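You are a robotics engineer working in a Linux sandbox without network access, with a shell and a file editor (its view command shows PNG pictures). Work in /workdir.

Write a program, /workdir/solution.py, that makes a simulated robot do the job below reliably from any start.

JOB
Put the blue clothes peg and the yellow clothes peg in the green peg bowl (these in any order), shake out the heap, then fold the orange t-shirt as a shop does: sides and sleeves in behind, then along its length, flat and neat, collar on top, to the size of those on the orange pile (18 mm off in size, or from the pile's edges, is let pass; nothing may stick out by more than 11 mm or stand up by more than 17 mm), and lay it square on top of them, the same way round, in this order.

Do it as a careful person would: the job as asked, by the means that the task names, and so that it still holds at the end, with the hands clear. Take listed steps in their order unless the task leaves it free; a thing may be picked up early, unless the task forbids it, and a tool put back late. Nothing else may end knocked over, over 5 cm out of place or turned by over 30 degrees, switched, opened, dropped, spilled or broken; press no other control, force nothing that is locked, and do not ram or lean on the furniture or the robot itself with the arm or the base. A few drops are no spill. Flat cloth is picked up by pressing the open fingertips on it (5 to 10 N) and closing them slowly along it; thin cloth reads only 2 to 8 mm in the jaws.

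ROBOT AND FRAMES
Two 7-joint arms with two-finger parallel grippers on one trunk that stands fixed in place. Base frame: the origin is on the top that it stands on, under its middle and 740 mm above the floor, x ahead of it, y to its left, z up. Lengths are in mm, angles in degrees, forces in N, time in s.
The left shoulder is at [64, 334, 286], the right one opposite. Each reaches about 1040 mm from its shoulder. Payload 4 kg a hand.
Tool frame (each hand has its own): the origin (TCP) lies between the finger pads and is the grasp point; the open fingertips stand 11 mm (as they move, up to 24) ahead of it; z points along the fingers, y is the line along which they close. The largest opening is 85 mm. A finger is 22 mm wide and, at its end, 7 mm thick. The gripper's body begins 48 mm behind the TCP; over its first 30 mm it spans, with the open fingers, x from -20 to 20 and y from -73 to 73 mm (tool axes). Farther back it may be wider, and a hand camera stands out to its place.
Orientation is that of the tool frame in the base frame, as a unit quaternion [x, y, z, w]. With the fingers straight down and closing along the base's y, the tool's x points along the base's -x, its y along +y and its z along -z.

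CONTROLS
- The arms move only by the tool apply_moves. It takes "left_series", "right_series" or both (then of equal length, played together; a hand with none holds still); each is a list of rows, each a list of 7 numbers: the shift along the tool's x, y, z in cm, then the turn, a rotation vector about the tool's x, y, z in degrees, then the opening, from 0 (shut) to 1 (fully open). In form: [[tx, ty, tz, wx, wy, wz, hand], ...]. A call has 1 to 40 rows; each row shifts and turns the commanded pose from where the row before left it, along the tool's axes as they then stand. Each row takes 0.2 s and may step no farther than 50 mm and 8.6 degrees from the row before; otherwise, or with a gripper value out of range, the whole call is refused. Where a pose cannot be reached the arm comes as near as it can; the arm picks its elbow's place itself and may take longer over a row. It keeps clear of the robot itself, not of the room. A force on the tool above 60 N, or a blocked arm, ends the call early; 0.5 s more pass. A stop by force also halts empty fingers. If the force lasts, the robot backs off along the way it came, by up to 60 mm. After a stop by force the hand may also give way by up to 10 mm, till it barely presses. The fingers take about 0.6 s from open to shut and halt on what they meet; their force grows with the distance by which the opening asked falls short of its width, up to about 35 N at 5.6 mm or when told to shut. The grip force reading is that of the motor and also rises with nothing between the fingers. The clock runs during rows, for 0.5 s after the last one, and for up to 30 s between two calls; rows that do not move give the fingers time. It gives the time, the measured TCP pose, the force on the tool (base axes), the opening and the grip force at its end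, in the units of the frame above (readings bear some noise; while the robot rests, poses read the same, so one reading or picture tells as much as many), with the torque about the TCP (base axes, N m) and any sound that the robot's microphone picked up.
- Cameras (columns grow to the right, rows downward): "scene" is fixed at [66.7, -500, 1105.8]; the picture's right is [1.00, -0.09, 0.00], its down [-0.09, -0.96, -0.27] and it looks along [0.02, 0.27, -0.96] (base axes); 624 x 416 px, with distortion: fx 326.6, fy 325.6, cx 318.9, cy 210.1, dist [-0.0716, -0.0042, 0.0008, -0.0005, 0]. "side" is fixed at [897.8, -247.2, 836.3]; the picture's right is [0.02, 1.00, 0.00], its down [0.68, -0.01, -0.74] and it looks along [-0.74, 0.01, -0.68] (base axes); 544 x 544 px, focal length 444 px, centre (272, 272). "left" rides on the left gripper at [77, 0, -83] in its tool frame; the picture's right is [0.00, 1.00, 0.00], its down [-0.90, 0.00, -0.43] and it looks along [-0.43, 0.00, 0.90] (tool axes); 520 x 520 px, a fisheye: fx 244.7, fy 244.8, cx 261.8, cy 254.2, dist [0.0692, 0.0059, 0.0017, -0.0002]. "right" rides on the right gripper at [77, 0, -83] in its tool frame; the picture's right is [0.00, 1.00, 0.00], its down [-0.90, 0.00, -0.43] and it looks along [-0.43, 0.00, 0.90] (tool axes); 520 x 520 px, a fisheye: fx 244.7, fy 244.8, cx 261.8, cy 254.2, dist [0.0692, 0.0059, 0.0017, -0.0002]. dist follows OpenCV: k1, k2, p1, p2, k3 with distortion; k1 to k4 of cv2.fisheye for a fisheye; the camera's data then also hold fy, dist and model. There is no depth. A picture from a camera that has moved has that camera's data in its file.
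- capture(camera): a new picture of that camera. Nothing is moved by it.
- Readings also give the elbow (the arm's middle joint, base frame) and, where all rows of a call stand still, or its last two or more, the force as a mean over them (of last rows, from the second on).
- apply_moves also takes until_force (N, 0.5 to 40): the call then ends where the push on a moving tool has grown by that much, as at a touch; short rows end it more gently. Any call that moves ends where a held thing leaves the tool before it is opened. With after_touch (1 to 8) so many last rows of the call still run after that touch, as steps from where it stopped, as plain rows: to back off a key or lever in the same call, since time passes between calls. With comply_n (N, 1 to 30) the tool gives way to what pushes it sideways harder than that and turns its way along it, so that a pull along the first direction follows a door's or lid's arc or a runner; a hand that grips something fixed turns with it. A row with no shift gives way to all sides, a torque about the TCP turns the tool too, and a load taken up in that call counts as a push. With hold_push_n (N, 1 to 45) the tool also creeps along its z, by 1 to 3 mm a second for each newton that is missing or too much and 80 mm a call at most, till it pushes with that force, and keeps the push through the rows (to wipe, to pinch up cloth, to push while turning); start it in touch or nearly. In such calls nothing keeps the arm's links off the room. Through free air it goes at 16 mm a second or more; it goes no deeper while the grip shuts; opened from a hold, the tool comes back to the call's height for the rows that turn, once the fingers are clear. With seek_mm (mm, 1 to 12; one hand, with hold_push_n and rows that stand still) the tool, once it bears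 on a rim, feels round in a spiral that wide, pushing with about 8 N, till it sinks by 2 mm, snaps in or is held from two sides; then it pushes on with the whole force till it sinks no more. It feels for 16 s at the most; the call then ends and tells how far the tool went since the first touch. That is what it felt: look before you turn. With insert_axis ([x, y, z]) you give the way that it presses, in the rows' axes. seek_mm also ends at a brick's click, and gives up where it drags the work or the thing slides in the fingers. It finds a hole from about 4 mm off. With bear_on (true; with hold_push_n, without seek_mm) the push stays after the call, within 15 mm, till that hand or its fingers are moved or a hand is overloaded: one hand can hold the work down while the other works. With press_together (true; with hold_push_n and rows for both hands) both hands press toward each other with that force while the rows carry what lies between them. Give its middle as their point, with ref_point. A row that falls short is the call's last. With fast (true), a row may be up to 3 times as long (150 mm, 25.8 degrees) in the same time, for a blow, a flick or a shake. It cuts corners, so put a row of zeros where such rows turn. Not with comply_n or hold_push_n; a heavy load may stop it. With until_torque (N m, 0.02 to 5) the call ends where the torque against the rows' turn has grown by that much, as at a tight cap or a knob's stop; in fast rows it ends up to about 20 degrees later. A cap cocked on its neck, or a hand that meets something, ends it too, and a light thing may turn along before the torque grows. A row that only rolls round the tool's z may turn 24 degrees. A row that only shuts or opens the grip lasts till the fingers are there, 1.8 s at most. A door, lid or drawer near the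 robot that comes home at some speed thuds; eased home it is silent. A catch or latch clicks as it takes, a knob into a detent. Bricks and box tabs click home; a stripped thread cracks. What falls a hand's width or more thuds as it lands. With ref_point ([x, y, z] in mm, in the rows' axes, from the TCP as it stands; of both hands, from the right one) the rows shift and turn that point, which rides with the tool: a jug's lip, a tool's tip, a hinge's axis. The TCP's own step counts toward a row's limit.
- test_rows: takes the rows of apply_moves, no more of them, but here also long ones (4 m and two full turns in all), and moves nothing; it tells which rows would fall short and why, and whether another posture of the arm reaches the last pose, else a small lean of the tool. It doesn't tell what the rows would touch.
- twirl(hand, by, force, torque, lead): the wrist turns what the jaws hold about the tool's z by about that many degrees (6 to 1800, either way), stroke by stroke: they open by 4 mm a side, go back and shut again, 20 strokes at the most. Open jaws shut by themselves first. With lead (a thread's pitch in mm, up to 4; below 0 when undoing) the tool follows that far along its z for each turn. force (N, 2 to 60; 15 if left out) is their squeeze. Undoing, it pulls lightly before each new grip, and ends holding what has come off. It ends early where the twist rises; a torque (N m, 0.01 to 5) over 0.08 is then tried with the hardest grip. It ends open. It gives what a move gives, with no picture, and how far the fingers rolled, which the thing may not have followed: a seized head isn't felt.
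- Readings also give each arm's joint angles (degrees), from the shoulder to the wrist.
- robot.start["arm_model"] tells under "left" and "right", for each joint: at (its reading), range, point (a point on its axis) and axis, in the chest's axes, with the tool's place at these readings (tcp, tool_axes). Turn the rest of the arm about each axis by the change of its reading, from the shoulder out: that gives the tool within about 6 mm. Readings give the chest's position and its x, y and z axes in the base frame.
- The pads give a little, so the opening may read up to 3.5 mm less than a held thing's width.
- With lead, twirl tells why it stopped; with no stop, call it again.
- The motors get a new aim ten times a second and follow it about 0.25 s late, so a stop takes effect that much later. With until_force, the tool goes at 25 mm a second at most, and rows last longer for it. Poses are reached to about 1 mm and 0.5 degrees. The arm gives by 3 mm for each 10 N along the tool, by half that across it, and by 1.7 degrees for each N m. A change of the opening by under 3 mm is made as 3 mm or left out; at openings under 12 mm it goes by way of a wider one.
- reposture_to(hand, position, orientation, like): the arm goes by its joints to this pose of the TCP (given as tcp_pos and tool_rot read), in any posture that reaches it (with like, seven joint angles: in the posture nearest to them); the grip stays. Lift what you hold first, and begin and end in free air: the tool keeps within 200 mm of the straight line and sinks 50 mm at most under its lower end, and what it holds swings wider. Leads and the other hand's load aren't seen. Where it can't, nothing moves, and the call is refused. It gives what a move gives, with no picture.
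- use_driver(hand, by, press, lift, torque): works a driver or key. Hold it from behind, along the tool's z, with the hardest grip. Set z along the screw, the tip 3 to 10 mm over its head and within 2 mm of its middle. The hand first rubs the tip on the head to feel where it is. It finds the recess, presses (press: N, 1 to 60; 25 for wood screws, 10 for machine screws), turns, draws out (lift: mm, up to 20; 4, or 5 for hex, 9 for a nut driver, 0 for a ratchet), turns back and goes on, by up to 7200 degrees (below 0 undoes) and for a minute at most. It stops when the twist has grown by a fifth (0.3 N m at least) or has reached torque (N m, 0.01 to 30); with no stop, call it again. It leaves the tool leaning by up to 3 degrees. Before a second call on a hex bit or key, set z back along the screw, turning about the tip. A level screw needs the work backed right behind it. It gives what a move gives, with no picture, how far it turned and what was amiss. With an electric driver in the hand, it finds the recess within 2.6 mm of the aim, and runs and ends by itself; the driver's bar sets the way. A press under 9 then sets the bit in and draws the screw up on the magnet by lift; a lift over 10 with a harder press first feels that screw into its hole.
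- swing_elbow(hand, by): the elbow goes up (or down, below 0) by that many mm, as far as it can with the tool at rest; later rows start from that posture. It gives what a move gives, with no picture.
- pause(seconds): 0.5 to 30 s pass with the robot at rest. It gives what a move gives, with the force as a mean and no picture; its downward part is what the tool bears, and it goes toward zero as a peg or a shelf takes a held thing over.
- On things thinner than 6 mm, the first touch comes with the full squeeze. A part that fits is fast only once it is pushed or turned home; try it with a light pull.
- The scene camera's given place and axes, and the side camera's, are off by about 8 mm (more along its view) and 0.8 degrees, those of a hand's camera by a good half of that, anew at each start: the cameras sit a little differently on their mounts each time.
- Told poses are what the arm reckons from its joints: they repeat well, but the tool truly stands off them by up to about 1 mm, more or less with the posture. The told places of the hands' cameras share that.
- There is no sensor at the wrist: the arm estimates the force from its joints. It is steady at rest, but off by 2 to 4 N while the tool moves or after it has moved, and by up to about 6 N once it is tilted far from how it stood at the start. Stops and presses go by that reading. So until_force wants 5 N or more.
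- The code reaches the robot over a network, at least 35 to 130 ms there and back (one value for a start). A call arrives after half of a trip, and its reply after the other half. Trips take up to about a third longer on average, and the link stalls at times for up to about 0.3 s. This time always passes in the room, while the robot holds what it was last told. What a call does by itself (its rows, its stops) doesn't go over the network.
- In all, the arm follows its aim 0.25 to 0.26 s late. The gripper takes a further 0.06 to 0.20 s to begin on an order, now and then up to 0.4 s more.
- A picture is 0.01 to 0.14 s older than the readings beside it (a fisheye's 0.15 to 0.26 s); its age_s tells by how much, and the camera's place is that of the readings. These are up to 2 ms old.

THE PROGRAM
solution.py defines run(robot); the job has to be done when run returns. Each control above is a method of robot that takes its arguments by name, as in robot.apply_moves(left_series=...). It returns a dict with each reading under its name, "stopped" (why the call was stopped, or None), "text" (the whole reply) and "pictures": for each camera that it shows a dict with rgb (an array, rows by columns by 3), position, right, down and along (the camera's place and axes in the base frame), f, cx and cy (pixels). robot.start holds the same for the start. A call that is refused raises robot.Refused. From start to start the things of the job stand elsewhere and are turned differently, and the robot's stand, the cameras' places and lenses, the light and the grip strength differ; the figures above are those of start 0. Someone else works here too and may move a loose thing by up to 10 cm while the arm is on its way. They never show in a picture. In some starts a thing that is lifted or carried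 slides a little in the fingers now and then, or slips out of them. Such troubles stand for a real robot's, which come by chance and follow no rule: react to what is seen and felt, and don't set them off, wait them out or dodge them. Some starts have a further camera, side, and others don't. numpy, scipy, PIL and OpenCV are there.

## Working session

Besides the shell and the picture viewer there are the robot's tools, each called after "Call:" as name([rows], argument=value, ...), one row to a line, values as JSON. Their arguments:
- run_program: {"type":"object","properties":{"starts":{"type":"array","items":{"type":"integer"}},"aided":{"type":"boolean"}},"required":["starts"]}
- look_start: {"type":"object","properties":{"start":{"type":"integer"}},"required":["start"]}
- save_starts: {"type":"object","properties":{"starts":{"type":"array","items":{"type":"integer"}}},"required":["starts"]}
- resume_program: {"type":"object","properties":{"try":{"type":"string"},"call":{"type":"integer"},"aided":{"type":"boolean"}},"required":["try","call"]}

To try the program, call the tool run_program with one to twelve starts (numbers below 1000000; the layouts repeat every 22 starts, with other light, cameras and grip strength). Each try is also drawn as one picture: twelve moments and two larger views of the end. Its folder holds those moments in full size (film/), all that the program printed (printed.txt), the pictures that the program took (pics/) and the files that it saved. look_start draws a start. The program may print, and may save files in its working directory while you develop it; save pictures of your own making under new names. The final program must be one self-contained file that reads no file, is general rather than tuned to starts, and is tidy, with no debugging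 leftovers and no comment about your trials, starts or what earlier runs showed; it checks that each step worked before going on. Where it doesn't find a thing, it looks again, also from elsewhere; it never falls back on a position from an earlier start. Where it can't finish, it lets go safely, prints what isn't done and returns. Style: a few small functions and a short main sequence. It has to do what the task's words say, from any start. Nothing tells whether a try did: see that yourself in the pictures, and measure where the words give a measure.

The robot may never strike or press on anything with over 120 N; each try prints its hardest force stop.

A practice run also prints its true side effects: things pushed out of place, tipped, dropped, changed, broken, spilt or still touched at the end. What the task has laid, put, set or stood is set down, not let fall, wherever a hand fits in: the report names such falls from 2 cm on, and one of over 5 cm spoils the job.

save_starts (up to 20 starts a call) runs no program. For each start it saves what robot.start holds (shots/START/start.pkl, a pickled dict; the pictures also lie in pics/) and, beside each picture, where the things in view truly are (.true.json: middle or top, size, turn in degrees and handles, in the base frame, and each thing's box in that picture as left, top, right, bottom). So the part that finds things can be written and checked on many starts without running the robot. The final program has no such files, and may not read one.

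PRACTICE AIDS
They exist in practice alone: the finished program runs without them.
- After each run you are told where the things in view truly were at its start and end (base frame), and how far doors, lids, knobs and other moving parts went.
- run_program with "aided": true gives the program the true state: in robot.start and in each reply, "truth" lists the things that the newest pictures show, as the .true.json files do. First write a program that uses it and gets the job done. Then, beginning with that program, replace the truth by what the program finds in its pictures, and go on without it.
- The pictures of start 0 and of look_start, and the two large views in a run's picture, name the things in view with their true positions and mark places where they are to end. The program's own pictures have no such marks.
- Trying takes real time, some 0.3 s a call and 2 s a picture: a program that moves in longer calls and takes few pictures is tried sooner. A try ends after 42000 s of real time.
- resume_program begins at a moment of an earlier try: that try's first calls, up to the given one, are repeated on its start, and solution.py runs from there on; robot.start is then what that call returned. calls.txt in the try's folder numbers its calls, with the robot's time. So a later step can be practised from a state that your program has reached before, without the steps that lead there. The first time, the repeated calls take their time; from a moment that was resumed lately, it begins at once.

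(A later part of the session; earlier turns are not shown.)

View /tmp/a.png

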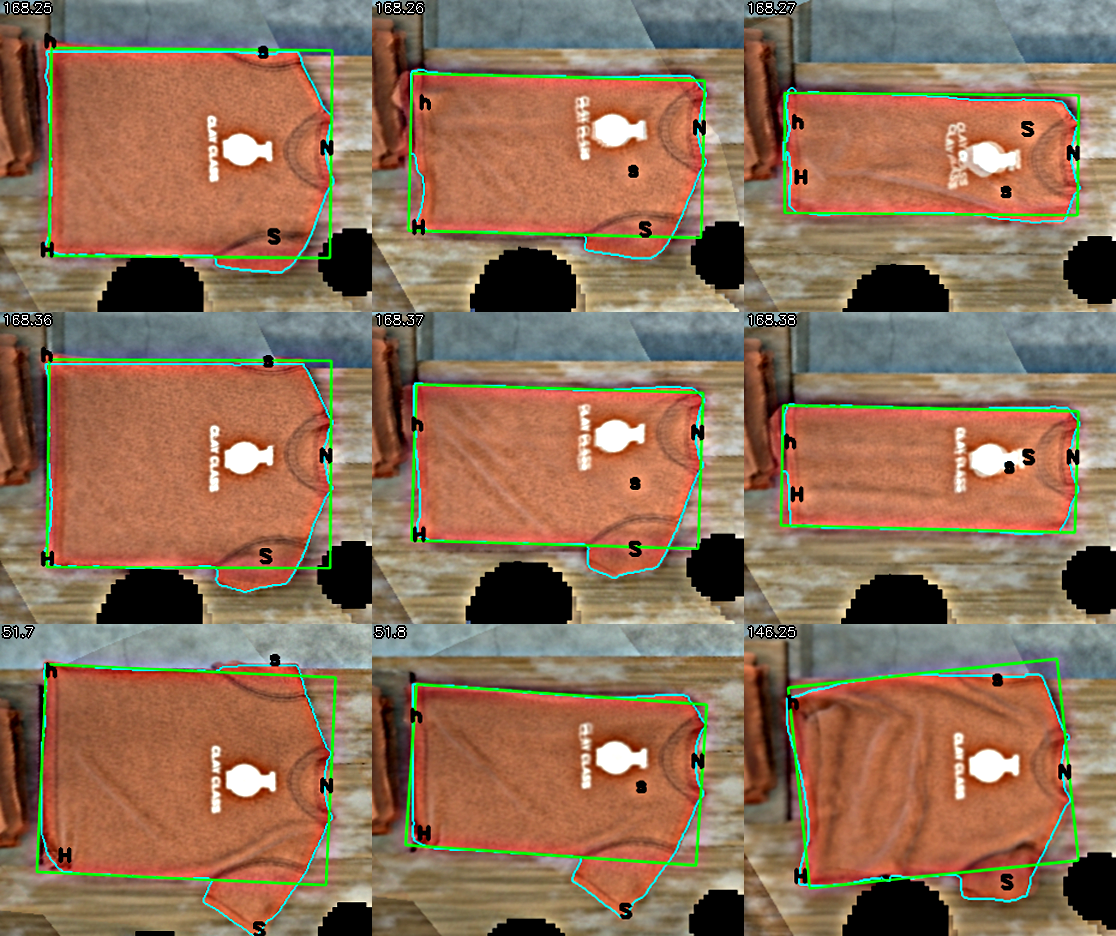

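```bash
cd /workdir && wc -l src/*.py && cat src/a_motion.py src/b_rig.py
```

```text
  174 src/a_motion.py
  232 src/b_rig.py
  140 src/c_eyes.py
  197 src/d_find.py
  114 src/e_pegs.py
   89 src/f_cloth.py
  210 src/g_spread.py
  126 src/h_fold.py
   51 src/i_main.py
 1333 total
from collections import namedtuple
from contextlib import suppress

import cv2
import numpy as np
from scipy import ndimage, optimize
from scipy.spatial.transform import Rotation

HANDS = ("left", "right")
OTHER = {"left": "right", "right": "left"}
SIDE = {"left": 1, "right": -1}
UP = np.array([0.0, 0.0, 1.0])
JAWS = 85.0
CAMERA = 77.0
WRIST = 310.0
ELBOW = 38.0


class Setback(Exception):
    """A step did not work out."""


class OutOfReach(Setback):
    """The arms cannot take a planned way; they have not begun it."""


# ---------------------------------------------------------------- geometry

def vec(*parts):
    return np.array(parts, float)


def unit(v):
    return np.asarray(v, float) / np.linalg.norm(v)


def at(point, z):
    return vec(point[0], point[1], z)


def heading(v):
    return np.degrees(np.arctan2(v[1], v[0]))


def wrapped(angle):
    return (angle + 180) % 360 - 180


def toward(angle):
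    return vec(np.cos(np.radians(angle)), np.sin(np.radians(angle)), 0)


def turn(axis, angle):
    return Rotation.from_rotvec(unit(axis) * np.radians(angle)).as_matrix()


def aim(azimuth, elevation, roll=0.0):
    """Tool axes with the fingers pointing this way; without roll the camera is on top."""
    level = np.column_stack([UP, vec(0, -1, 0), vec(1, 0, 0)])
    return turn(UP, azimuth) @ turn(vec(0, -1, 0), elevation) @ level @ turn(UP, roll)


def tip_reach(opening):
    """How far the fingertips stand ahead of the TCP."""
    return np.interp(opening, [0, 25, 38, 51, 68, 85], [24.4, 24.1, 23.1, 21.2, 17.4, 11.4])


# ---------------------------------------------------------------- arms

Step = namedtuple("Step", "pos rot opening rows", defaults=(None, None, None, 1))


def touching(point, height, rot, opening=0.0, rows=1):
    """The step that brings the fingertips over a point."""
    return Step(at(point, height) - rot[:, 2] * tip_reach(opening), rot, opening, rows)


def filled(way, start):
    """The way with all that its steps leave out taken from the step before."""
    steps = [start]
    for step in way:
        steps.append(Step(*[old if new is None else new for old, new in zip(steps[-1], step)]))
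    return steps[1:]


def sampled(way, parts=8):
    """Positions and axes at even parts of each leg of a way."""
    share = np.arange(1, parts + 1)[:, None] / parts
    pos, rot = [way[0].pos[None]], [way[0].rot[None]]
    for a, b in zip(way, way[1:]):
        pos.append(a.pos + share * (b.pos - a.pos))
        rot.append(a.rot @ Rotation.from_rotvec(share * Rotation.from_matrix(a.rot.T @ b.rot).as_rotvec()).as_matrix())
    return np.concatenate(pos), np.concatenate(rot)


class Chain:
    """Kinematics of one arm, for many postures at once."""

    HAND_BALLS = np.array([[0, 0, -240], [0, 0, -170], [0, 0, -110], [0, 40, -65], [0, -40, -65],
                           [77, 0, -88], [55, 25, -165], [55, -25, -165], [0, 0, 0]], float)
    RADII = np.array([48, 48, 48, 48, 44, 42, 42, 42, 42, 44, 42, 24, 24, 34, 24, 24, 24], float)
    BERTH = np.pad(np.full((9, 9), 34.0), (0, 8))

    def __init__(self, model, chest):
        self.rest = np.radians(model["at"])
        self.low, self.high = np.radians(model["range"]).T
        self.points = np.array(model["point"]) + chest
        self.axes = np.array([unit(a) for a in model["axis"]])
        self.tcp = np.array(model["tcp"]) + chest
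        self.tool = Rotation.from_matrix(np.array(model["tool_axes"]).T).as_matrix()
        self.cross = np.array([np.cross(np.eye(3), a) for a in self.axes])
        self.foot = at(self.points[0], 0)
        self.elbow_room = 0.0

    def place(self, q):
        """TCP, tool axes, joint points and joint axes."""
        change = (q - self.rest)[..., None, None]
        turns = np.eye(3) + np.sin(change) * self.cross + (1 - np.cos(change)) * (self.cross @ self.cross)
        rot, shift = np.eye(3)[None], np.zeros((len(q), 3))
        points, axes = np.empty((2, len(q), 7, 3))
        for i in range(7):
            points[:, i], axes[:, i] = rot @ self.points[i] + shift, rot @ self.axes[i]
            rot = rot @ turns[:, i]
            shift = points[:, i] - rot @ self.points[i]
        return rot @ self.tcp + shift, rot @ self.tool, points, axes

    def solve(self, q, pos, rot, rounds):
        """Least joint motion to a pose, as the arm itself does it, and what is left over in mm."""
        for _ in range(rounds):
            tcp, tool, points, axes = self.place(q)
            miss = np.hstack([(pos - tcp) / 300, Rotation.from_matrix(rot @ tool.swapaxes(1, 2)).as_rotvec()])
            jac = np.concatenate([np.cross(axes, tcp[:, None] - points) / 300, axes], 2)
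            step = (jac @ np.linalg.solve(jac.swapaxes(1, 2) @ jac + 5e-4 * np.eye(6), miss[..., None]))[..., 0]
            step /= np.maximum(1, 2 * np.abs(step).max(1, keepdims=True))
            q = np.clip(q + step, self.low, self.high)
        return q, 300 * np.linalg.norm(miss, axis=1)

    def balls(self, q):
        """Middles of the balls that cover the arm."""
        tcp, tool, points, _ = self.place(q)
        share = np.arange(1, 5)[:, None] / 4
        links = [points[:, a, None] + share * (points[:, b, None] - points[:, a, None]) for a, b in ((1, 3), (3, 5))]
        return np.concatenate(links + [tcp[:, None] + self.HAND_BALLS @ tool.swapaxes(1, 2)], 1)

    def strain(self, tip, fingers):
        """How far the arm is from ease with the fingertips here, for each of these directions of the fingers."""
        wrist = tip - fingers * (WRIST + 20) - self.points[1]
        span, out = np.linalg.norm(wrist, axis=1), np.linalg.norm(wrist[:, :2], axis=1)
        upper, fore = np.linalg.norm(self.points[[3, 5]] - self.points[[1, 3]], axis=1)
        slope = np.arctan2(wrist[:, 2], out) - np.arccos(np.clip((span ** 2 + fore ** 2 - upper ** 2) / (2 * span * fore), -1, 1))
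        forearm = np.c_[wrist[:, :2] * (np.cos(slope) / out)[:, None], np.sin(slope)]
        bend = np.degrees(np.arccos((forearm * fingers).sum(1).clip(-1, 1)))
        back = fore * np.cos(slope) - out - self.elbow_room
        return (np.maximum([span - 695, 275 - span, 220 - out, 3 * (bend - 98), back], 0) ** 2).sum(0)

    def eased(self, step):
        """The step with the tool leant about its tip as far as the arm needs it; low down the jaws stay nearly level."""
        tip = step.pos + step.rot[:, 2] * tip_reach(step.opening)
        leans, awry = np.mgrid[-60:61:4, -60:61:4, :1].reshape(3, -1).T, 0
        if tip[2] < 80:
            level, awry = np.mgrid[-30:31, -4:5:4].reshape(2, -1)
            leans = np.outer(level, step.rot[:, 1]) + np.outer(awry, np.cross(UP, step.rot[:, 1]))
        turns = Rotation.from_rotvec(np.radians(leans))
        costs = (leans ** 2).sum(1) / 4 + 45 * awry ** 2 + self.strain(tip, turns.apply(step.rot[:, 2]))
        lean = turns[costs.argmin()].as_matrix()
        return step._replace(pos=tip + lean @ (step.pos - tip), rot=lean @ step.rot)

    def postures(self, pos, rot):
        """Postures with the elbow up that reach a pose."""
        bearing = np.radians(heading(pos - WRIST * rot[:, 2] - self.foot)) * self.axes[0, 2]
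        seeds = [[bearing + swing, 0.6, swing * 1.2, 1.6, twist, bend, roll]
                 for swing in (-0.7, -0.35, 0, 0.35, 0.7) for twist, bend in ((0, 0.9), (0, -0.9)) for roll in (-2, 0, 2)]
        q, miss = self.solve(np.array(seeds), pos, rot, 16)
        return q[miss < 1]


Plan = namedtuple("Plan", "merit room way posture track")


class Rig:
    """Both arms: readings, planning of postures and moves."""

    def __init__(self, robot):
        self.robot, self.state = robot, robot.start
        chest = vec(*robot.start["chest position"])
        self.chain = {h: Chain(robot.start["arm_model"][h], chest) for h in HANDS}
        self.asked = {h: self.opening(h) for h in HANDS}
        self.posts = {"mast": (vec(0, 0), 25, 2000), "mast foot": (vec(30, 0), 45, 110),
                      "room behind the left shoulder": (vec(-20, 700), 260, 2000)}
        self.walls = []

    def mind_wall(self, point, normal):
        self.walls = [(point + ELBOW * normal, normal)]
        for chain in self.chain.values():
            chain.elbow_room = (chain.foot - point) @ normal - 155

    def pos(self, hand):
        return vec(*self.state[hand + "_tcp_pos"])

    def rot(self, hand):
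        return Rotation.from_quat(self.state[hand + "_tool_rot"]).as_matrix()

    def opening(self, hand):
        return self.state[hand + "_opening"]

    def force(self, hand):
        return vec(*self.state[hand + "_contact_force"])

    def joints(self, hand):
        return np.radians([self.state[hand + "_joint angles"]])

    def here(self, hand):
        return Step(self.pos(hand), self.rot(hand), self.asked[hand])

    def tip(self, hand):
        return self.pos(hand) + self.rot(hand)[:, 2] * tip_reach(self.opening(hand))

    def holds(self, hand):
        return self.asked[hand] < 12 and self.opening(hand) > self.asked[hand] + 0.6

    def wait(self, seconds):
        self.state = self.robot.pause(seconds=seconds)

    def move(self, ways, pace=48.0, **options):
        """Plays the hands' ways together, leg by leg, at `pace` mm a row at most."""
        count = max(len(way) for way in ways.values())
        ways = {h: filled([Step()] + way + [Step()] * (count - len(way)), self.here(h)) for h, way in ways.items()}
        series = {h: [] for h in ways}
        for i in range(count):
            legs = {h: (w[i], w[i + 1], Rotation.from_matrix(w[i].rot.T @ w[i + 1].rot).as_rotvec()) for h, w in ways.items()}
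            rows = int(np.ceil(max(max(np.linalg.norm(b.pos - a.pos) / pace, b.rows,
                                       np.degrees(np.linalg.norm(spin)) / max(8.4, pace / 5.9)) for a, b, spin in legs.values())))
            for h, (a, b, spin) in legs.items():
                for k in range(rows):
                    axes = a.rot @ Rotation.from_rotvec(spin * k / rows).as_matrix()
                    opening = np.clip((a.opening + (b.opening - a.opening) * (k + 1) / rows) / JAWS, 0, 1)
                    series[h].append(np.r_[(b.pos - a.pos) @ axes / rows / 10, np.degrees(spin) / rows, opening].tolist())
        for first in range(0, len(series[h]), 40):
            part = {h: rows[first:first + 40] for h, rows in series.items()}
            fast = {"fast": True} if pace > 50 else {}
            self.state = self.robot.apply_moves(**{h + "_series": rows for h, rows in part.items()}, **options, **fast)
            self.asked.update({h: rows[-1][6] * JAWS for h, rows in part.items()})
            if self.state["stopped"]:
                return False
        return all(np.linalg.norm(self.pos(h) - way[-1].pos) < max(15, way[-1].pos[2] / 12) for h, way in ways.items())

    def go(self, ways, pace=48.0):
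        if not self.move(ways, pace):
            raise Setback(self.state["stopped"] or "a move fell short")

    def room(self, hand, q, others):
        """How well postures keep off joint limits and obstacles: below 0 they do not, 1 is ample."""
        chain = self.chain[hand]
        balls = chain.balls(q)
        gaps = [balls[..., 2] + np.where(np.arange(len(Chain.RADII)) < 16, 12, 99)]
        for centre, radius, height in [*self.posts.values(), (self.chain[OTHER[hand]].foot[:2], 55, 335)]:
            gaps.append(np.hypot(np.maximum(np.linalg.norm(balls[..., :2] - centre, axis=2) - radius, 0),
                                 np.maximum(balls[..., 2] - height, 0)))
        own = np.hypot(np.linalg.norm(balls[..., :2] - chain.foot[:2], axis=2), np.maximum(balls[..., 2] - 286, 0)) - 52
        gaps.append(np.where(np.arange(len(Chain.RADII)) > 5, own, 999))
        gaps += [(balls - point) @ normal for point, normal in self.walls]
        if others is not None:
            gaps.append((np.linalg.norm(balls[:, :, None] - others, axis=3) - Chain.RADII - Chain.BERTH).min(2))
        clear = (np.min(gaps, 0) - Chain.RADII).min(1)
        slack = np.degrees(np.minimum(q - chain.low, chain.high - q)) / vec(25, 15, 25, 8, 25, 12, 20)
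        return np.minimum((clear - 10) / 40, slack.min(1) - 0.1), balls

    def trace(self, hand, q, ways, others=None):
        """Follows one way for each posture: the least room on it, the last postures and the balls all along."""
        cache = {id(way): way for way in ways}
        cache = {key: sampled(way) for key, way in cache.items()}
        pos, rot = (np.stack([cache[id(way)][k] for way in ways], 1) for k in (0, 1))
        least, track = np.ones(len(q)), []
        for k in range(len(pos)):
            q, miss = self.chain[hand].solve(q, pos[k], rot[k], 3)
            room, balls = self.room(hand, q, None if others is None else others[min(k, len(others) - 1)])
            least = np.minimum(least, np.where(miss > 6, -miss / 20, room))
            track.append(balls)
        return least, q, np.stack(track, 1)

    def mind_elbows(self, ways):
        """Raises an elbow that has drifted, where the arm gets through these ways better for it."""
        ways = {h: [self.here(h)] + way for h, way in ways.items()}
        tracks = {h: self.trace(h, self.joints(h), [way])[2][0] for h, way in ways.items()}
        for hand, way in ways.items():
            q = np.r_[self.joints(hand), self.chain[hand].postures(way[0].pos, way[0].rot)]
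            raised = np.argmin(4 * np.abs(q[:, 2]) + np.abs(q - q[0])[:, 4:].max(1))
            now, then = self.trace(hand, q[[0, raised]], [way, way], tracks.get(OTHER[hand]))[0]
            if now < min(0, then - 0.3):
                with suppress(self.robot.Refused):
                    self.state = self.robot.swing_elbow(hand=hand, by=150)

    def standing(self, hand):
        return self.chain[hand].balls(self.joints(hand))

    def body(self, camera):
        """Balls (x, y, z, radius) that cover what this camera may see of the robot."""
        balls = [vec(0, 0, 50, 85)]
        for hand in HANDS:
            balls += [vec(*self.chain[hand].foot[:2], z, 58) for z in range(20, 320, 55)]
            if hand != camera:
                balls += [*np.c_[self.standing(hand)[0], 1.6 * Chain.RADII], vec(*self.pos(hand), 35 + self.opening(hand) / 2)]
        return np.array(balls)

    def plan(self, hand, ways, others=None):
        """The best of several ways (earlier ones are preferred) and the posture to begin it in."""
        ways = [[self.chain[hand].eased(step) for step in filled(way, self.here(hand))] for way in ways]
        starts = [self.chain[hand].postures(way[0].pos, way[0].rot) for way in ways]
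        which = np.concatenate([np.full(len(q), i) for i, q in enumerate(starts)]).astype(int)
        if not len(which):
            return Plan(-99, -99, ways[0], None, None)
        starts = np.concatenate(starts)
        room, ends, track = self.trace(hand, starts, [ways[i] for i in which], others)
        awkward = (np.abs(starts[:, 2]) + np.abs(ends[:, 2])) / 8 + np.abs(starts - self.joints(hand)).max(1) / 12
        merit = room + 2 * np.minimum(room, 0.25) - awkward - 0.4 * which / len(ways)
        best = merit.argmax()
        return Plan(merit[best], room[best], ways[which[best]], starts[best], track[best])

    def enter(self, hand, plan, others=None, detour=True):
        """Brings the hand to the first pose of a plan, straight if that leaves it room; returns the track ahead of it."""
        first = plan.way[0]
        room, q, _ = self.trace(hand, self.joints(hand), [[self.here(hand), first]], self.standing(OTHER[hand]))
        rest = self.trace(hand, q, [plan.way], others)[0]
        if min(room[0], rest[0]) < min(plan.room - 0.03, 0.6) or np.abs(q - plan.posture)[0, :3].max() > 0.6:
            try:
                self.state = self.robot.reposture_to(hand=hand, position=first.pos.tolist(), like=np.degrees(plan.posture).tolist(),
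                                                     orientation=Rotation.from_matrix(first.rot).as_quat().tolist())
            except self.robot.Refused:
                if room[0] < -0.1 and detour:
                    self.stand_aside(hand)
                    return self.enter(hand, plan, others, detour=False)
                if room[0] < -0.1:
                    raise Setback(f"the {hand} arm finds no way")
        self.go({hand: [first]})
        return self.trace(hand, self.joints(hand), [plan.way])[2][0]

    def begin(self, plans):
        """Goes to the beginnings of these plans and returns the rest of their ways."""
        if min(plan.room for plan in plans.values()) < -0.12:
            raise OutOfReach("a place is out of reach")
        free = {h: self.room(h, plan.posture[None], self.standing(OTHER[h]))[0][0] for h, plan in plans.items()}
        order = sorted(plans, key=free.get, reverse=True)
        if len(plans) > 1 and free[order[0]] < min(0.3, plans[order[0]].room - 0.05):
            self.stand_aside(order[1])
        tracks = {hand: plan.track for hand, plan in plans.items()}
        for hand in order:
            tracks[hand] = self.enter(hand, plans[hand], tracks.get(OTHER[hand]))
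        return {hand: plan.way[1:] for hand, plan in plans.items()}

    def aside(self, hand):
        """A plan that takes this hand out of the other's way."""
        return self.plan(hand, [[Step(at(self.chain[hand].foot + 320 * toward(15 * SIDE[hand]), 400), aim(15 * SIDE[hand], -90))]])

    def stand_aside(self, hand):
        self.enter(hand, self.aside(hand), detour=False)

    def one(self, ways, hands=HANDS):
        """Begins the best of these ways with the hand that suits it; returns that hand and the rest of the way."""
        plans = {h: self.plan(h, ways, self.aside(OTHER[h]).track) for h in hands}
        hand = max(plans, key=lambda h: plans[h].merit)
        plan = plans[hand]
        if self.trace(hand, plan.posture[None], [plan.way], self.standing(OTHER[hand]))[0][0] < plan.room - 0.01:
            self.stand_aside(OTHER[hand])
        return hand, self.begin({hand: plan})[hand]

    def pair(self, choices):
        """Plans for both hands, to be played together, from the ways that each has to choose from."""
        plans = {"left": self.plan("left", choices["left"])}
        for hand in ("right", "left", "right"):
            plans[hand] = self.plan(hand, choices[hand], plans[OTHER[hand]].track)
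            if not -0.7 < plans[hand].room < 0.7:
                break
        return plans

    def both(self, options):
        """Begins the first of these pairs of choices that leaves ample room, else the best one."""
        best = None
        for rank, choices in enumerate(options):
            plans = self.pair(choices)
            merit = min(plan.merit for plan in plans.values()) - 0.03 * rank
            if best is None or merit > best[0]:
                best = merit, plans
            if merit > 0.7:
                break
        return self.begin(best[1])


def first_in_reach(begin, variants):
    """Begins the first of these variants that the arms can reach."""
    for variant in variants[:-1]:
        with suppress(OutOfReach):
            return begin(variant)
    return begin(variants[-1])


def open_hands(rig, hands):
    for hand in hands:
        above = Step(at(rig.pos(hand), max(rig.pos(hand)[2], 230)), rig.rot(hand), 50)
        rig.move({hand: [Step(opening=max(rig.asked[hand], 30), rows=3), rig.chain[hand].eased(above)]})


def let_go(rig):
    """Lowers what a hand still holds until it is set down; then opens and lifts the hands."""
    for hand in filter(rig.holds, HANDS):
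        rig.move({hand: [touching(rig.tip(hand), 2, rig.rot(hand), rig.asked[hand])]}, pace=5, until_force=5)
    open_hands(rig, HANDS)
```

```bash
cd /workdir && cat src/c_eyes.py src/d_find.py src/e_pegs.py
```

```text
# ---------------------------------------------------------------- cameras

CELL = 2.0
GRID = np.stack(np.meshgrid(np.arange(-220, 860, CELL), np.arange(-1000, 760, CELL), indexing="ij"), -1)


def blur(image, size):
    return cv2.GaussianBlur(image.astype(np.float32), (0, 0), size / CELL)


def grown(mask, by):
    """The mask widened by so many mm, or narrowed if that is below 0."""
    if by < 0:
        return ~grown(~mask, -by)
    return cv2.distanceTransform((~mask).astype(np.uint8), cv2.DIST_L2, 5) <= by / CELL


def near(point, radius):
    return np.linalg.norm(GRID - point[:2], axis=2) < radius


def area(mask):
    return mask.sum() * CELL ** 2


def core(mask):
    """The middle of a mask, in which thin strokes hardly count."""
    return np.average(GRID[mask], 0, cv2.distanceTransform(mask.astype(np.uint8), cv2.DIST_L2, 5)[mask] ** 2)


def blobs(mask, least):
    """The connected parts of at least this area, the largest first."""
    labels = ndimage.label(mask)[0]
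    sizes = np.bincount(labels.ravel())[1:] * CELL ** 2
    return [labels == i + 1 for i in np.argsort(-sizes)[:8] if sizes[i] >= least]


class View:
    """A picture (a hand's without its fingers), to be seen from straight above on the cells of GRID."""

    def __init__(self, picture, camera, mounts, body):
        self.picture, self.camera, self.mounts, self.body = picture, camera, mounts, body
        self.rgb = picture["rgb"][:int(picture["cy"]) + 22 if camera in HANDS else None].astype(np.float32)
        self.wood = self.wood_tint()

    def pose(self, error=None):
        """The camera's place and axes, with the error of its mount taken out."""
        error = self.mounts[self.camera] if error is None else error
        axes = np.array([self.picture[name] for name in ("right", "down", "along")])
        return self.picture["position"] + error[:3] @ axes, Rotation.from_rotvec(np.radians(error[3:])).as_matrix() @ axes

    def pixels(self, points):
        lens = self.picture
        origin, axes = self.pose()
        x, y, z = np.moveaxis(((points - origin) @ axes.T).astype(np.float32), -1, 0)
        k, spread = [float(v) for v in lens.get("dist", [0] * 5)], np.hypot(x, y) + 1e-6
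        angle = np.arctan2(spread, z)
        if lens.get("model") == "fisheye":
            scale = angle * np.polyval(k[::-1] + [1], angle ** 2) / spread
        else:
            scale = np.polyval([k[4], k[1], k[0], 1], np.tan(np.minimum(angle, 1)) ** 2) / np.maximum(z, 1)
        return [np.where(angle < 1.02, centre + focal * scale * offset, -9).astype(np.float32)
                for centre, focal, offset in ((lens["cx"], lens["f"], x), (lens["cy"], lens.get("fy", lens["f"]), y))]

    def hidden(self, points):
        """Which points lie behind the robot's own body."""
        rays, balls = points - self.picture["position"], self.body[:, :3] - self.picture["position"]
        along = rays @ balls.T / np.linalg.norm(rays, axis=2, keepdims=True)
        return (along > np.sqrt(np.maximum((balls ** 2).sum(1) - self.body[:, 3] ** 2, 0))).any(2)

    def top(self, height):
        """Log colours on the plane at this height, and which cells are in sight."""
        points = np.dstack([GRID, np.full(GRID.shape[:2], height)])
        column, row = self.pixels(points)
        inside = (column > 0) & (column < self.rgb.shape[1] - 1) & (row > 0) & (row < len(self.rgb) - 1)
        hidden = self.hidden(points[2::4, 2::4]).repeat(4, 0).repeat(4, 1)
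        return np.log(cv2.remap(self.rgb, column, row, cv2.INTER_LINEAR) + 4), inside & ~hidden

    def wood_tint(self):
        """The table's tint in this picture: the commonest pale one before the robot, or else what the cloth's implies."""
        colour, seen = self.top(0)
        tints = -np.diff(colour[seen & (np.abs(GRID - (200, -150)) < (200, 600)).all(2)])
        counts = ndimage.gaussian_filter(np.histogram2d(*tints.T, bins=200, range=[(-1, 1)] * 2)[0], (3, 5))
        score = (counts + 0.8 * np.roll(counts, (-37, -13), (0, 1)))[:128]
        peak = vec(*np.unravel_index(score.argmax(), score.shape)) / 100 - 1
        alike = (np.abs(tints - peak) < (0.11, 0.25)).all(1)
        return np.median(tints[alike], 0) if alike.any() else peak

    def tints(self, height):
        """Redness (across the range of the wood's own tints), yellowness and log colours; NaN out of sight."""
        colour, seen = self.top(height)
        colour[~seen] = np.nan
        red, yellow = np.moveaxis(-np.diff(colour) - self.wood, 2, 0)
        return red - 0.42 * yellow, yellow, colour


def grain(view):
    """The pattern of the bare table, and where it is seen."""
    red, yellow, _ = view.tints(0)
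    red, yellow = blur(np.nan_to_num(red, nan=1), 4), blur(np.nan_to_num(yellow), 3)
    return yellow, (np.abs(red) < 0.07) & (np.abs(yellow) < 0.2)


def matches(first, second, half=18, slack=14):
    """Pairs of places at which two patterns show the same patch."""
    free = grown(first[1] & second[1], -CELL * (half + 10))
    pairs, wide = [], half + slack
    for i, j in np.argwhere(free[wide:-wide:half, wide:-wide:half]) * half + wide:
        fit = cv2.matchTemplate(second[0][i - wide:i + wide + 1, j - wide:j + wide + 1],
                                first[0][i - half:i + half + 1, j - half:j + half + 1], cv2.TM_CCOEFF_NORMED)
        peak = np.maximum(fit - fit.max() + 0.03, 0)
        if fit.max() > 0.9 and peak[1:-1, 1:-1].sum() > 0.999 * peak.sum():
            pairs.append([GRID[i, j], GRID[i, j] + (vec(*ndimage.center_of_mass(peak)) - slack) * CELL])
    return np.array(pairs).reshape(-1, 2, 2)


def mount_errors(views):
    """How each camera sits on its mount (mm, degrees), such that all views agree on the table's pattern."""
    cameras = sorted({view.camera for view in views})
    spread = np.array([vec(5, 5, 6, 0.5, 0.5, 0.5) * (1 if camera in HANDS else 2) for camera in cameras])
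    grains, links = [grain(view) for view in views], []
    for a, b in zip(*np.triu_indices(len(views), 1)):
        pairs = matches(grains[a], grains[b])
        links.append([(view, (np.c_[places, np.zeros(len(places))] - view.pose()[0]) @ view.pose()[1].T)
                      for view, places in ((views[a], pairs[:, 0]), (views[b], pairs[:, 1]))])

    def errors(guess):
        return dict(zip(cameras, guess.reshape(-1, 6) * spread))

    def landing(view, rays, guess):
        origin, axes = view.pose(errors(guess)[view.camera])
        rays = rays @ axes
        return origin[:2] - rays[:, :2] * origin[2] / rays[:, 2:]

    def misses(guess):
        return np.concatenate([guess] + [(landing(*a, guess) - landing(*b, guess)).ravel() / 2 for a, b in links])

    return errors(optimize.least_squares(misses, np.zeros(spread.size), loss="soft_l1").x)


# ---------------------------------------------------------------- finding things

COLOURS = {
    "blue": lambda red, yellow: yellow < -0.36,
    "yellow": lambda red, yellow: (yellow > -0.04) & (red < -0.08) & (red + 0.42 * yellow > -0.18),
    "green": lambda red, yellow: (red + 0.42 * yellow < -0.26) & (yellow > -0.08),
    "tan": lambda red, yellow: (np.abs(red) < 0.045) & (yellow > -0.03) & (yellow < 0.2),
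}


class Box(namedtuple("Box", "middle axis size")):
    """A rectangle: its middle, the heading of its first side and the lengths of its sides."""

    def point(self, along, across):
        return self.middle + along * toward(self.axis) + across * toward(self.axis + 90)

    def local(self, points):
        return (points[..., :2] - self.middle[:2]) @ turn(UP, self.axis)[:2, :2]

    def holds(self, points, margin=0.0):
        return (np.abs(self.local(points)) < self.size / 2 + margin).all(-1)


def boxed(mask, axis=0.0, height=0.0):
    """The least rectangle round a mask, with the first side nearest to this heading."""
    middle, size, angle = cv2.minAreaRect(GRID[mask].astype(np.float32))
    quarters = round((axis - angle) / 90)
    return Box(at(middle, height), angle + 90 * quarters, np.roll(size, quarters) + CELL)


def agreed(sightings):
    """Of pairs (mask, in sight): the cells that are in the mask wherever they are in sight."""
    masks, seen = np.array(sightings).swapaxes(0, 1)
    return masks.any(0) & ~(seen & ~masks).any(0)


def coloured(views, name, height):
    tints = [view.tints(height)[:2] for view in views]
    return agreed([(COLOURS[name](blur(red, 1.5), blur(yellow, 1.5)), np.isfinite(blur(red, 1.5))) for red, yellow in tints])


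def fabric(view, height):
    """Where this view shows orange cloth with its print, what is in sight, and the print alone."""
    red, yellow, colour = view.tints(height)
    washed_out = np.interp(np.exp(colour[..., 0]), [204, 244, 259], [0, 0.04, 0.115])
    orange, seen = blur(np.nan_to_num(red + washed_out), 1.5) > 0.16, np.isfinite(blur(red, 1.5))
    gaps = ndimage.label(seen & ~orange)[0]
    holes = (np.bincount(gaps.ravel())[gaps] * CELL ** 2 < 12000) & grown(orange, 40)
    shade = blur(np.where(orange, np.nan_to_num(colour[..., 0]), 0), 20) / (blur(orange, 20) + 1e-6)
    return orange | holes, seen, holes & (colour[..., 2] + view.wood.sum() > shade + 0.1)


def cloth(views, height):
    """Where cloth lies; the scene camera counts only where no hand sees."""
    sightings = [fabric(view, height)[:2] for view in views]
    close = np.any([seen for view, (_, seen) in zip(views, sightings) if view.camera in HANDS], 0)
    return agreed([(mask, seen if view.camera in HANDS else seen & ~close) for view, (mask, seen) in zip(views, sightings)])


def find_table(views):
    """The table's top, as far to the left as the work goes; its axis points from the wall to the front edge."""
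    parts = blobs(grown(grown(grown(coloured(views, "tan", 0), -4), 54), -50) & (GRID[..., 1] < 440), 2e5)
    if not parts:
        raise Setback("the table is not in sight")
    return min((boxed(parts[0], axis) for axis in (-30, 30)), key=lambda box: box.size[0])


def crossing(origins, points):
    """The place nearest to the rays from these origins through these points."""
    across = [np.eye(3) - np.outer(unit(p - o), unit(p - o)) for o, p in zip(origins, points)]
    return np.linalg.solve(sum(across), sum(a @ o for a, o in zip(across, origins)))


def squared(mask, axis, height):
    """The rectangle that follows the middle parts of the four sides of a rounded mask."""
    box = boxed(mask, axis, height)
    rim = box.local(GRID[mask & grown(~mask, CELL)])
    lines = []
    for i, sign in ((0, 1), (0, -1), (1, 1), (1, -1)):
        side = rim[(sign * rim[:, i] > 0.25 * box.size[i]) & (np.abs(rim[:, 1 - i]) < 0.38 * box.size[1 - i])]
        lines.append(np.polyfit(side[:, 1 - i], side[:, i], 1))
    slopes, ends = np.array(lines).T
    ends = ends.reshape(2, 2)
    return Box(box.point(*ends.mean(1)), box.axis + np.degrees(slopes @ vec(-1, -1, 1, 1) / 4), ends @ vec(1, -1) + CELL)


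def find_pile(views, where):
    """The top of the pile; its axis points from the collar over the print to the fold."""
    for part in blobs(cloth(views, 40) & where, 25000):
        box = boxed(part)
        prints = [(view.pose()[0], white & part) for view in views for _, seen, white in [fabric(view, 40)]
                  if seen[part].mean() > 0.97 and area(white & part) > 1000]
        if area(part) > 0.84 * box.size.prod() and box.size.max() < 300 and len(prints) > 1:
            mark = crossing([origin for origin, _ in prints], [at(core(white), 40) for _, white in prints])
            return squared(blobs(cloth(views, mark[2] - 7) & grown(part, 20), 0)[0], heading(mark - box.middle), mark[2])


def print_on(views, top):
    """The print on top of the pile."""
    return agreed([fabric(view, top.middle[2])[:0:-1] for view in views if view.camera in HANDS]) & top.holds(GRID)


def find_bowl(views, where):
    for part in blobs(grown(grown(coloured(views, "green", 45) & where, 10), -10), 3000):
        middle, radius = cv2.minEnclosingCircle(GRID[part].astype(np.float32))
        if radius < 80:
            return Box(at(middle, 45), 0, vec(2, 2) * radius)


def find_peg(views, where, colour):
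    green = ndimage.binary_fill_holes(coloured(views, "green", 20))
    mask = coloured(views, colour, 20) & where & ~(grown(green, 5) & grown(~green, 5))
    for part in blobs(grown(grown(mask, 4), -4), 350):
        cells = GRID[part]
        axis = heading(np.linalg.eigh(np.cov(cells.T))[1][:, 1])
        low, high = np.percentile(Box(vec(0, 0), axis, None).local(cells), [1, 99], 0)
        length, width = high - low
        if 1.7 * width < length < 95:
            return Box(turn(UP, axis) @ at((low + high) / 2, 20), axis, high - low)


def find_shirt(views, where):
    """The outline of the loose shirt, and its print as far as that shows."""
    for part in blobs(grown(grown(cloth(views, 4) & where, -3), 3), 12000):
        return ndimage.binary_fill_holes(part), part & np.any([fabric(view, 4)[2] for view in views if view.camera in HANDS], 0)


def relief(views, box):
    """Points on the surface within a box, at the heights where two views show the same weave."""
    along, across = np.meshgrid(*[np.arange(-side / 2, side / 2, 1.5) for side in box.size])
    places = box.point(along[..., None], across[..., None])

    def weave(view, rise):
        light = np.log(cv2.remap(view.rgb, *view.pixels(places + rise * UP), cv2.INTER_CUBIC).sum(2).clip(1))
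        detail = blur(light, 1.6) - blur(light, 6)
        return detail / np.sqrt(blur(detail ** 2, 6) + 1e-9)

    rises = np.arange(-6, 70, 1.5)
    fits = np.array([blur(weave(views[0], rise) * weave(views[1], rise), 14) for rise in rises])
    heights = ndimage.median_filter(rises[fits.argmax(0)][::4, ::4], 5)
    return (places[::4, ::4] + heights[..., None] * UP)[fits.max(0)[::4, ::4] > 0.25]


class Eyes:
    """Takes pictures; at first it learns how the cameras sit and where the table is."""

    def __init__(self, rig):
        self.rig, self.mounts = rig, {camera: np.zeros(6) for camera in HANDS + ("scene",)}
        first = [View(rig.state["pictures"][camera], camera, self.mounts, rig.body(camera)) for camera in self.mounts]
        self.learn_table(first)
        self.latest = self.look_round()
        self.mounts.update(mount_errors(first[:2] + self.latest))
        self.learn_table(first[:2] + self.latest)

    def learn_table(self, views):
        self.table = find_table(views)
        self.top = self.table.holds(GRID, 10)
        self.rig.mind_wall(self.table.point(-self.table.size[0] / 2, 0), toward(self.table.axis))

    def snap(self, camera):
        return View(self.rig.robot.capture(camera=camera)["pictures"][camera], camera, self.mounts, self.rig.body(camera))

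    def lookout(self, hand, spot, apart, height, least):
        """The way that aims this hand's camera at a spot, from as near above it as the arm comes with ease."""
        foot = self.rig.chain[hand].foot
        way = at(spot, 0) + vec(0, SIDE[hand] * apart / 2, 0) - foot
        reach = np.clip(np.linalg.norm(way), least, 620)
        slant = np.degrees(np.arctan2((at(spot, 0) - foot) @ unit(way) - reach, height + 80))
        return [Step(at(foot + unit(way) * (reach - CAMERA), height), aim(heading(way), slant - 92))]

    def look(self, spots, apart=0, height=400):
        choices = {hand: [self.lookout(hand, spot, apart, height, least) for least in (320, 500)] for hand, spot in spots.items()}
        if len(spots) > 1:
            self.rig.both([choices])
        else:
            self.rig.one(*choices.values(), hands=spots)
        self.rig.wait(0.5)
        return [self.snap(hand) for hand in spots]

    def look_round(self):
        right = self.rig.chain["right"].foot + 350 * toward(self.table.axis - 66)
        return self.look({"left": (380, 200), "right": right}) + [self.snap("scene")] + self.look_at((335, -120))

    def look_at(self, spot):
        """Pictures from both hands, side by side over a spot."""
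        return self.look(dict.fromkeys(HANDS, spot), apart=280) + [self.snap("scene")]

    def find(self, name, finder, views):
        """What a finder sees in these views, or else on a new look round."""
        found = finder(views)
        if found is None:
            found = finder(self.look_round())
        if found is None:
            raise Setback(f"the {name} is not in sight")
        return found


# ---------------------------------------------------------------- pegs

def take_peg(rig, eyes, colour, peg):
    """Looks at the peg from close by and grips it across; returns the hand that holds it."""
    rots = [aim(peg.axis + half, -90) for half in (0, 180)]
    hand, way = rig.one([[touching(peg.middle - 50 * rot[:, 0], 150, rot, 36), touching(peg.middle, 12, rot, 36)] for rot in rots])
    rig.wait(0.5)
    peg = find_peg([eyes.snap(hand)], near(peg.middle, 70), colour)
    if peg is None or peg.size[0] < 55:
        raise Setback(f"the {colour} peg has moved")
    yaw = heading(way[0].rot[:, 0])
    rot = rig.chain[hand].eased(touching(peg.middle, 12, aim(yaw + wrapped(2 * (peg.axis - yaw)) / 2, -90), 36)).rot
    rig.go({hand: [touching(peg.middle, 75, rot, 36), touching(peg.middle, 32, rot, 36, rows=2)]})
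    rig.move({hand: [touching(peg.middle, 0, rot, 36)]}, pace=2.5, until_force=6)
    floor = rig.tip(hand)[2]
    rig.go({hand: [touching(peg.middle, floor + 3, rot, 36), Step(opening=10, rows=4), Step(rows=3)]})
    rig.go({hand: [Step(rig.pos(hand) + 140 * UP, rows=5)]})
    if not 11 < rig.opening(hand) < 26:
        raise Setback(f"the {colour} peg is not in the jaws")
    return hand


def lower_into_bowl(rig, eyes, hand, bowl, offset):
    """Sets the held peg down in the bowl, lying along y, this far ahead of the middle."""
    rots = [aim(yaw, -90) for yaw in (-90, 90)]
    for _ in range(3):
        ways = [[touching(bowl.middle - CAMERA * rot[:, 0], 170, rot, 10), touching(bowl.middle, 20, rot, 10)] for rot in rots]
        _, way = rig.one(ways, [hand])
        rig.wait(0.5)
        before, bowl = bowl, eyes.find("bowl", lambda views: find_bowl(views, eyes.top), [eyes.snap(hand)])
        if np.linalg.norm(bowl.middle - before.middle) < 15:
            break
    spot, rot = bowl.middle + vec(offset, 0, 0), way[0].rot
    rig.go({hand: [touching(spot, 95, rot, 10), touching(spot, 60, rot, 10, rows=2)]})
    rig.move({hand: [touching(spot, 6, rot, 10)]}, pace=2.5, until_force=5)
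    rig.go({hand: [Step(rig.pos(hand) + UP, opening=26, rows=3), Step(rows=2), Step(rig.pos(hand) + 60 * UP, rows=4), touching(spot, 170, rot, 26)]})


def stow_peg(rig, eyes, colour, offset, stowed):
    """One attempt at a peg; true if it lies in the bowl already, where the other one may have come to hide it."""
    def finder(views):
        return find_peg([view for view in views if view.camera in HANDS], eyes.top, colour)

    if colour in stowed and not (finder(eyes.latest) or finder(eyes.look_round())):
        return True
    bowl = eyes.find("bowl", lambda views: find_bowl(views, eyes.top), eyes.latest)
    peg = eyes.find(colour + " peg", finder, eyes.latest)
    if np.linalg.norm((peg.middle - bowl.middle)[:2]) < bowl.size[0] / 3:
        stowed.add(colour)
        return True
    stowed.discard(colour)
    hand = take_peg(rig, eyes, colour, peg)
    lower_into_bowl(rig, eyes, hand, bowl, offset)
    eyes.latest = eyes.look({hand: rig.tip(hand)}, height=260)
    return False


def stow_pegs(rig, eyes):
    """Goes on until both pegs are seen in the bowl."""
    stowed = set()
    for _ in range(12):
        try:
            if all(stow_peg(rig, eyes, colour, offset, stowed) for colour, offset in (("blue", -13), ("yellow", 13))):
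                return
        except Setback as setback:
            print("Taking the peg anew:", setback)
            let_go(rig)
            eyes.latest = eyes.look_round()
    raise Setback("a peg does not get into the bowl")


# ---------------------------------------------------------------- board

def board_rims(eyes, pile):
    """How far to the right and left of the pile's middle the board under pile and bowl ends."""
    bowl = eyes.find("bowl", lambda views: find_bowl(views, eyes.top), eyes.latest)
    return -pile.size[1] / 2 - 33, max(pile.local(bowl.middle)[1] + bowl.size[0] / 2, pile.size[1] / 2) + 16


def push_board(rig, pile, goal, rims):
    """Sets two fingertips down behind the end of the board, and slides it until the pile is at the goal."""
    along, across = pile.local(goal.middle)
    rim = rims[int(across < 0)]
    slant = np.clip(along / across, -0.3, 0.3)
    contact = 0.6 * slant * (rim - np.mean(rims))
    start, end = pile.point(contact, rim - 45 * np.sign(across)), goal.point(contact + slant * across - along, rim)
    back = unit(at(start - end, 0))
    places = [(start, 160, pile), (start, 25, pile), (start, 6, pile), (end, 6, goal), (end + 12 * back, 10, goal), (end + 25 * back, 160, goal)]
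    hand, way = rig.one([[touching(place, z, turn(vec(0, 1, 0), lean) @ aim(box.axis + quarter, -90), JAWS) for place, z, box in places]
                         for lean in (0, 3) for quarter in (90, -90)])
    rig.go({hand: way[:1]})
    if not rig.move({hand: way[1:2]}, until_force=8):
        raise Setback("there is no room beside the board")
    rig.go({hand: way[2:3]}, pace=20)
    rig.go({hand: way[3:]})


def slide_board(rig, eyes, pile, goal, rims):
    """Slides the board until the pile stands at the goal; returns the pile as it is seen there."""
    for _ in range(5):
        views = eyes.look_at(pile.middle)
        tops = eyes.find("pile", lambda seen: blobs(cloth(seen, 50) & near(pile.middle, 400), 25000) or None, views)
        top = min(tops, key=lambda part: np.linalg.norm(pile.local(GRID[part].mean(0))))
        pile = pile._replace(middle=at(GRID[top].mean(0), pile.middle[2]))
        length = abs(pile.local(goal.middle)[1])
        if length < 18:
            return pile
        share = 0.6 if length > 280 else 1
        stage = Box(*[now + share * (then - now) for now, then in zip(pile, goal)])
        push_board(rig, pile, stage, rims)
        pile = stage
    raise Setback("the board does not slide to its place")
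```

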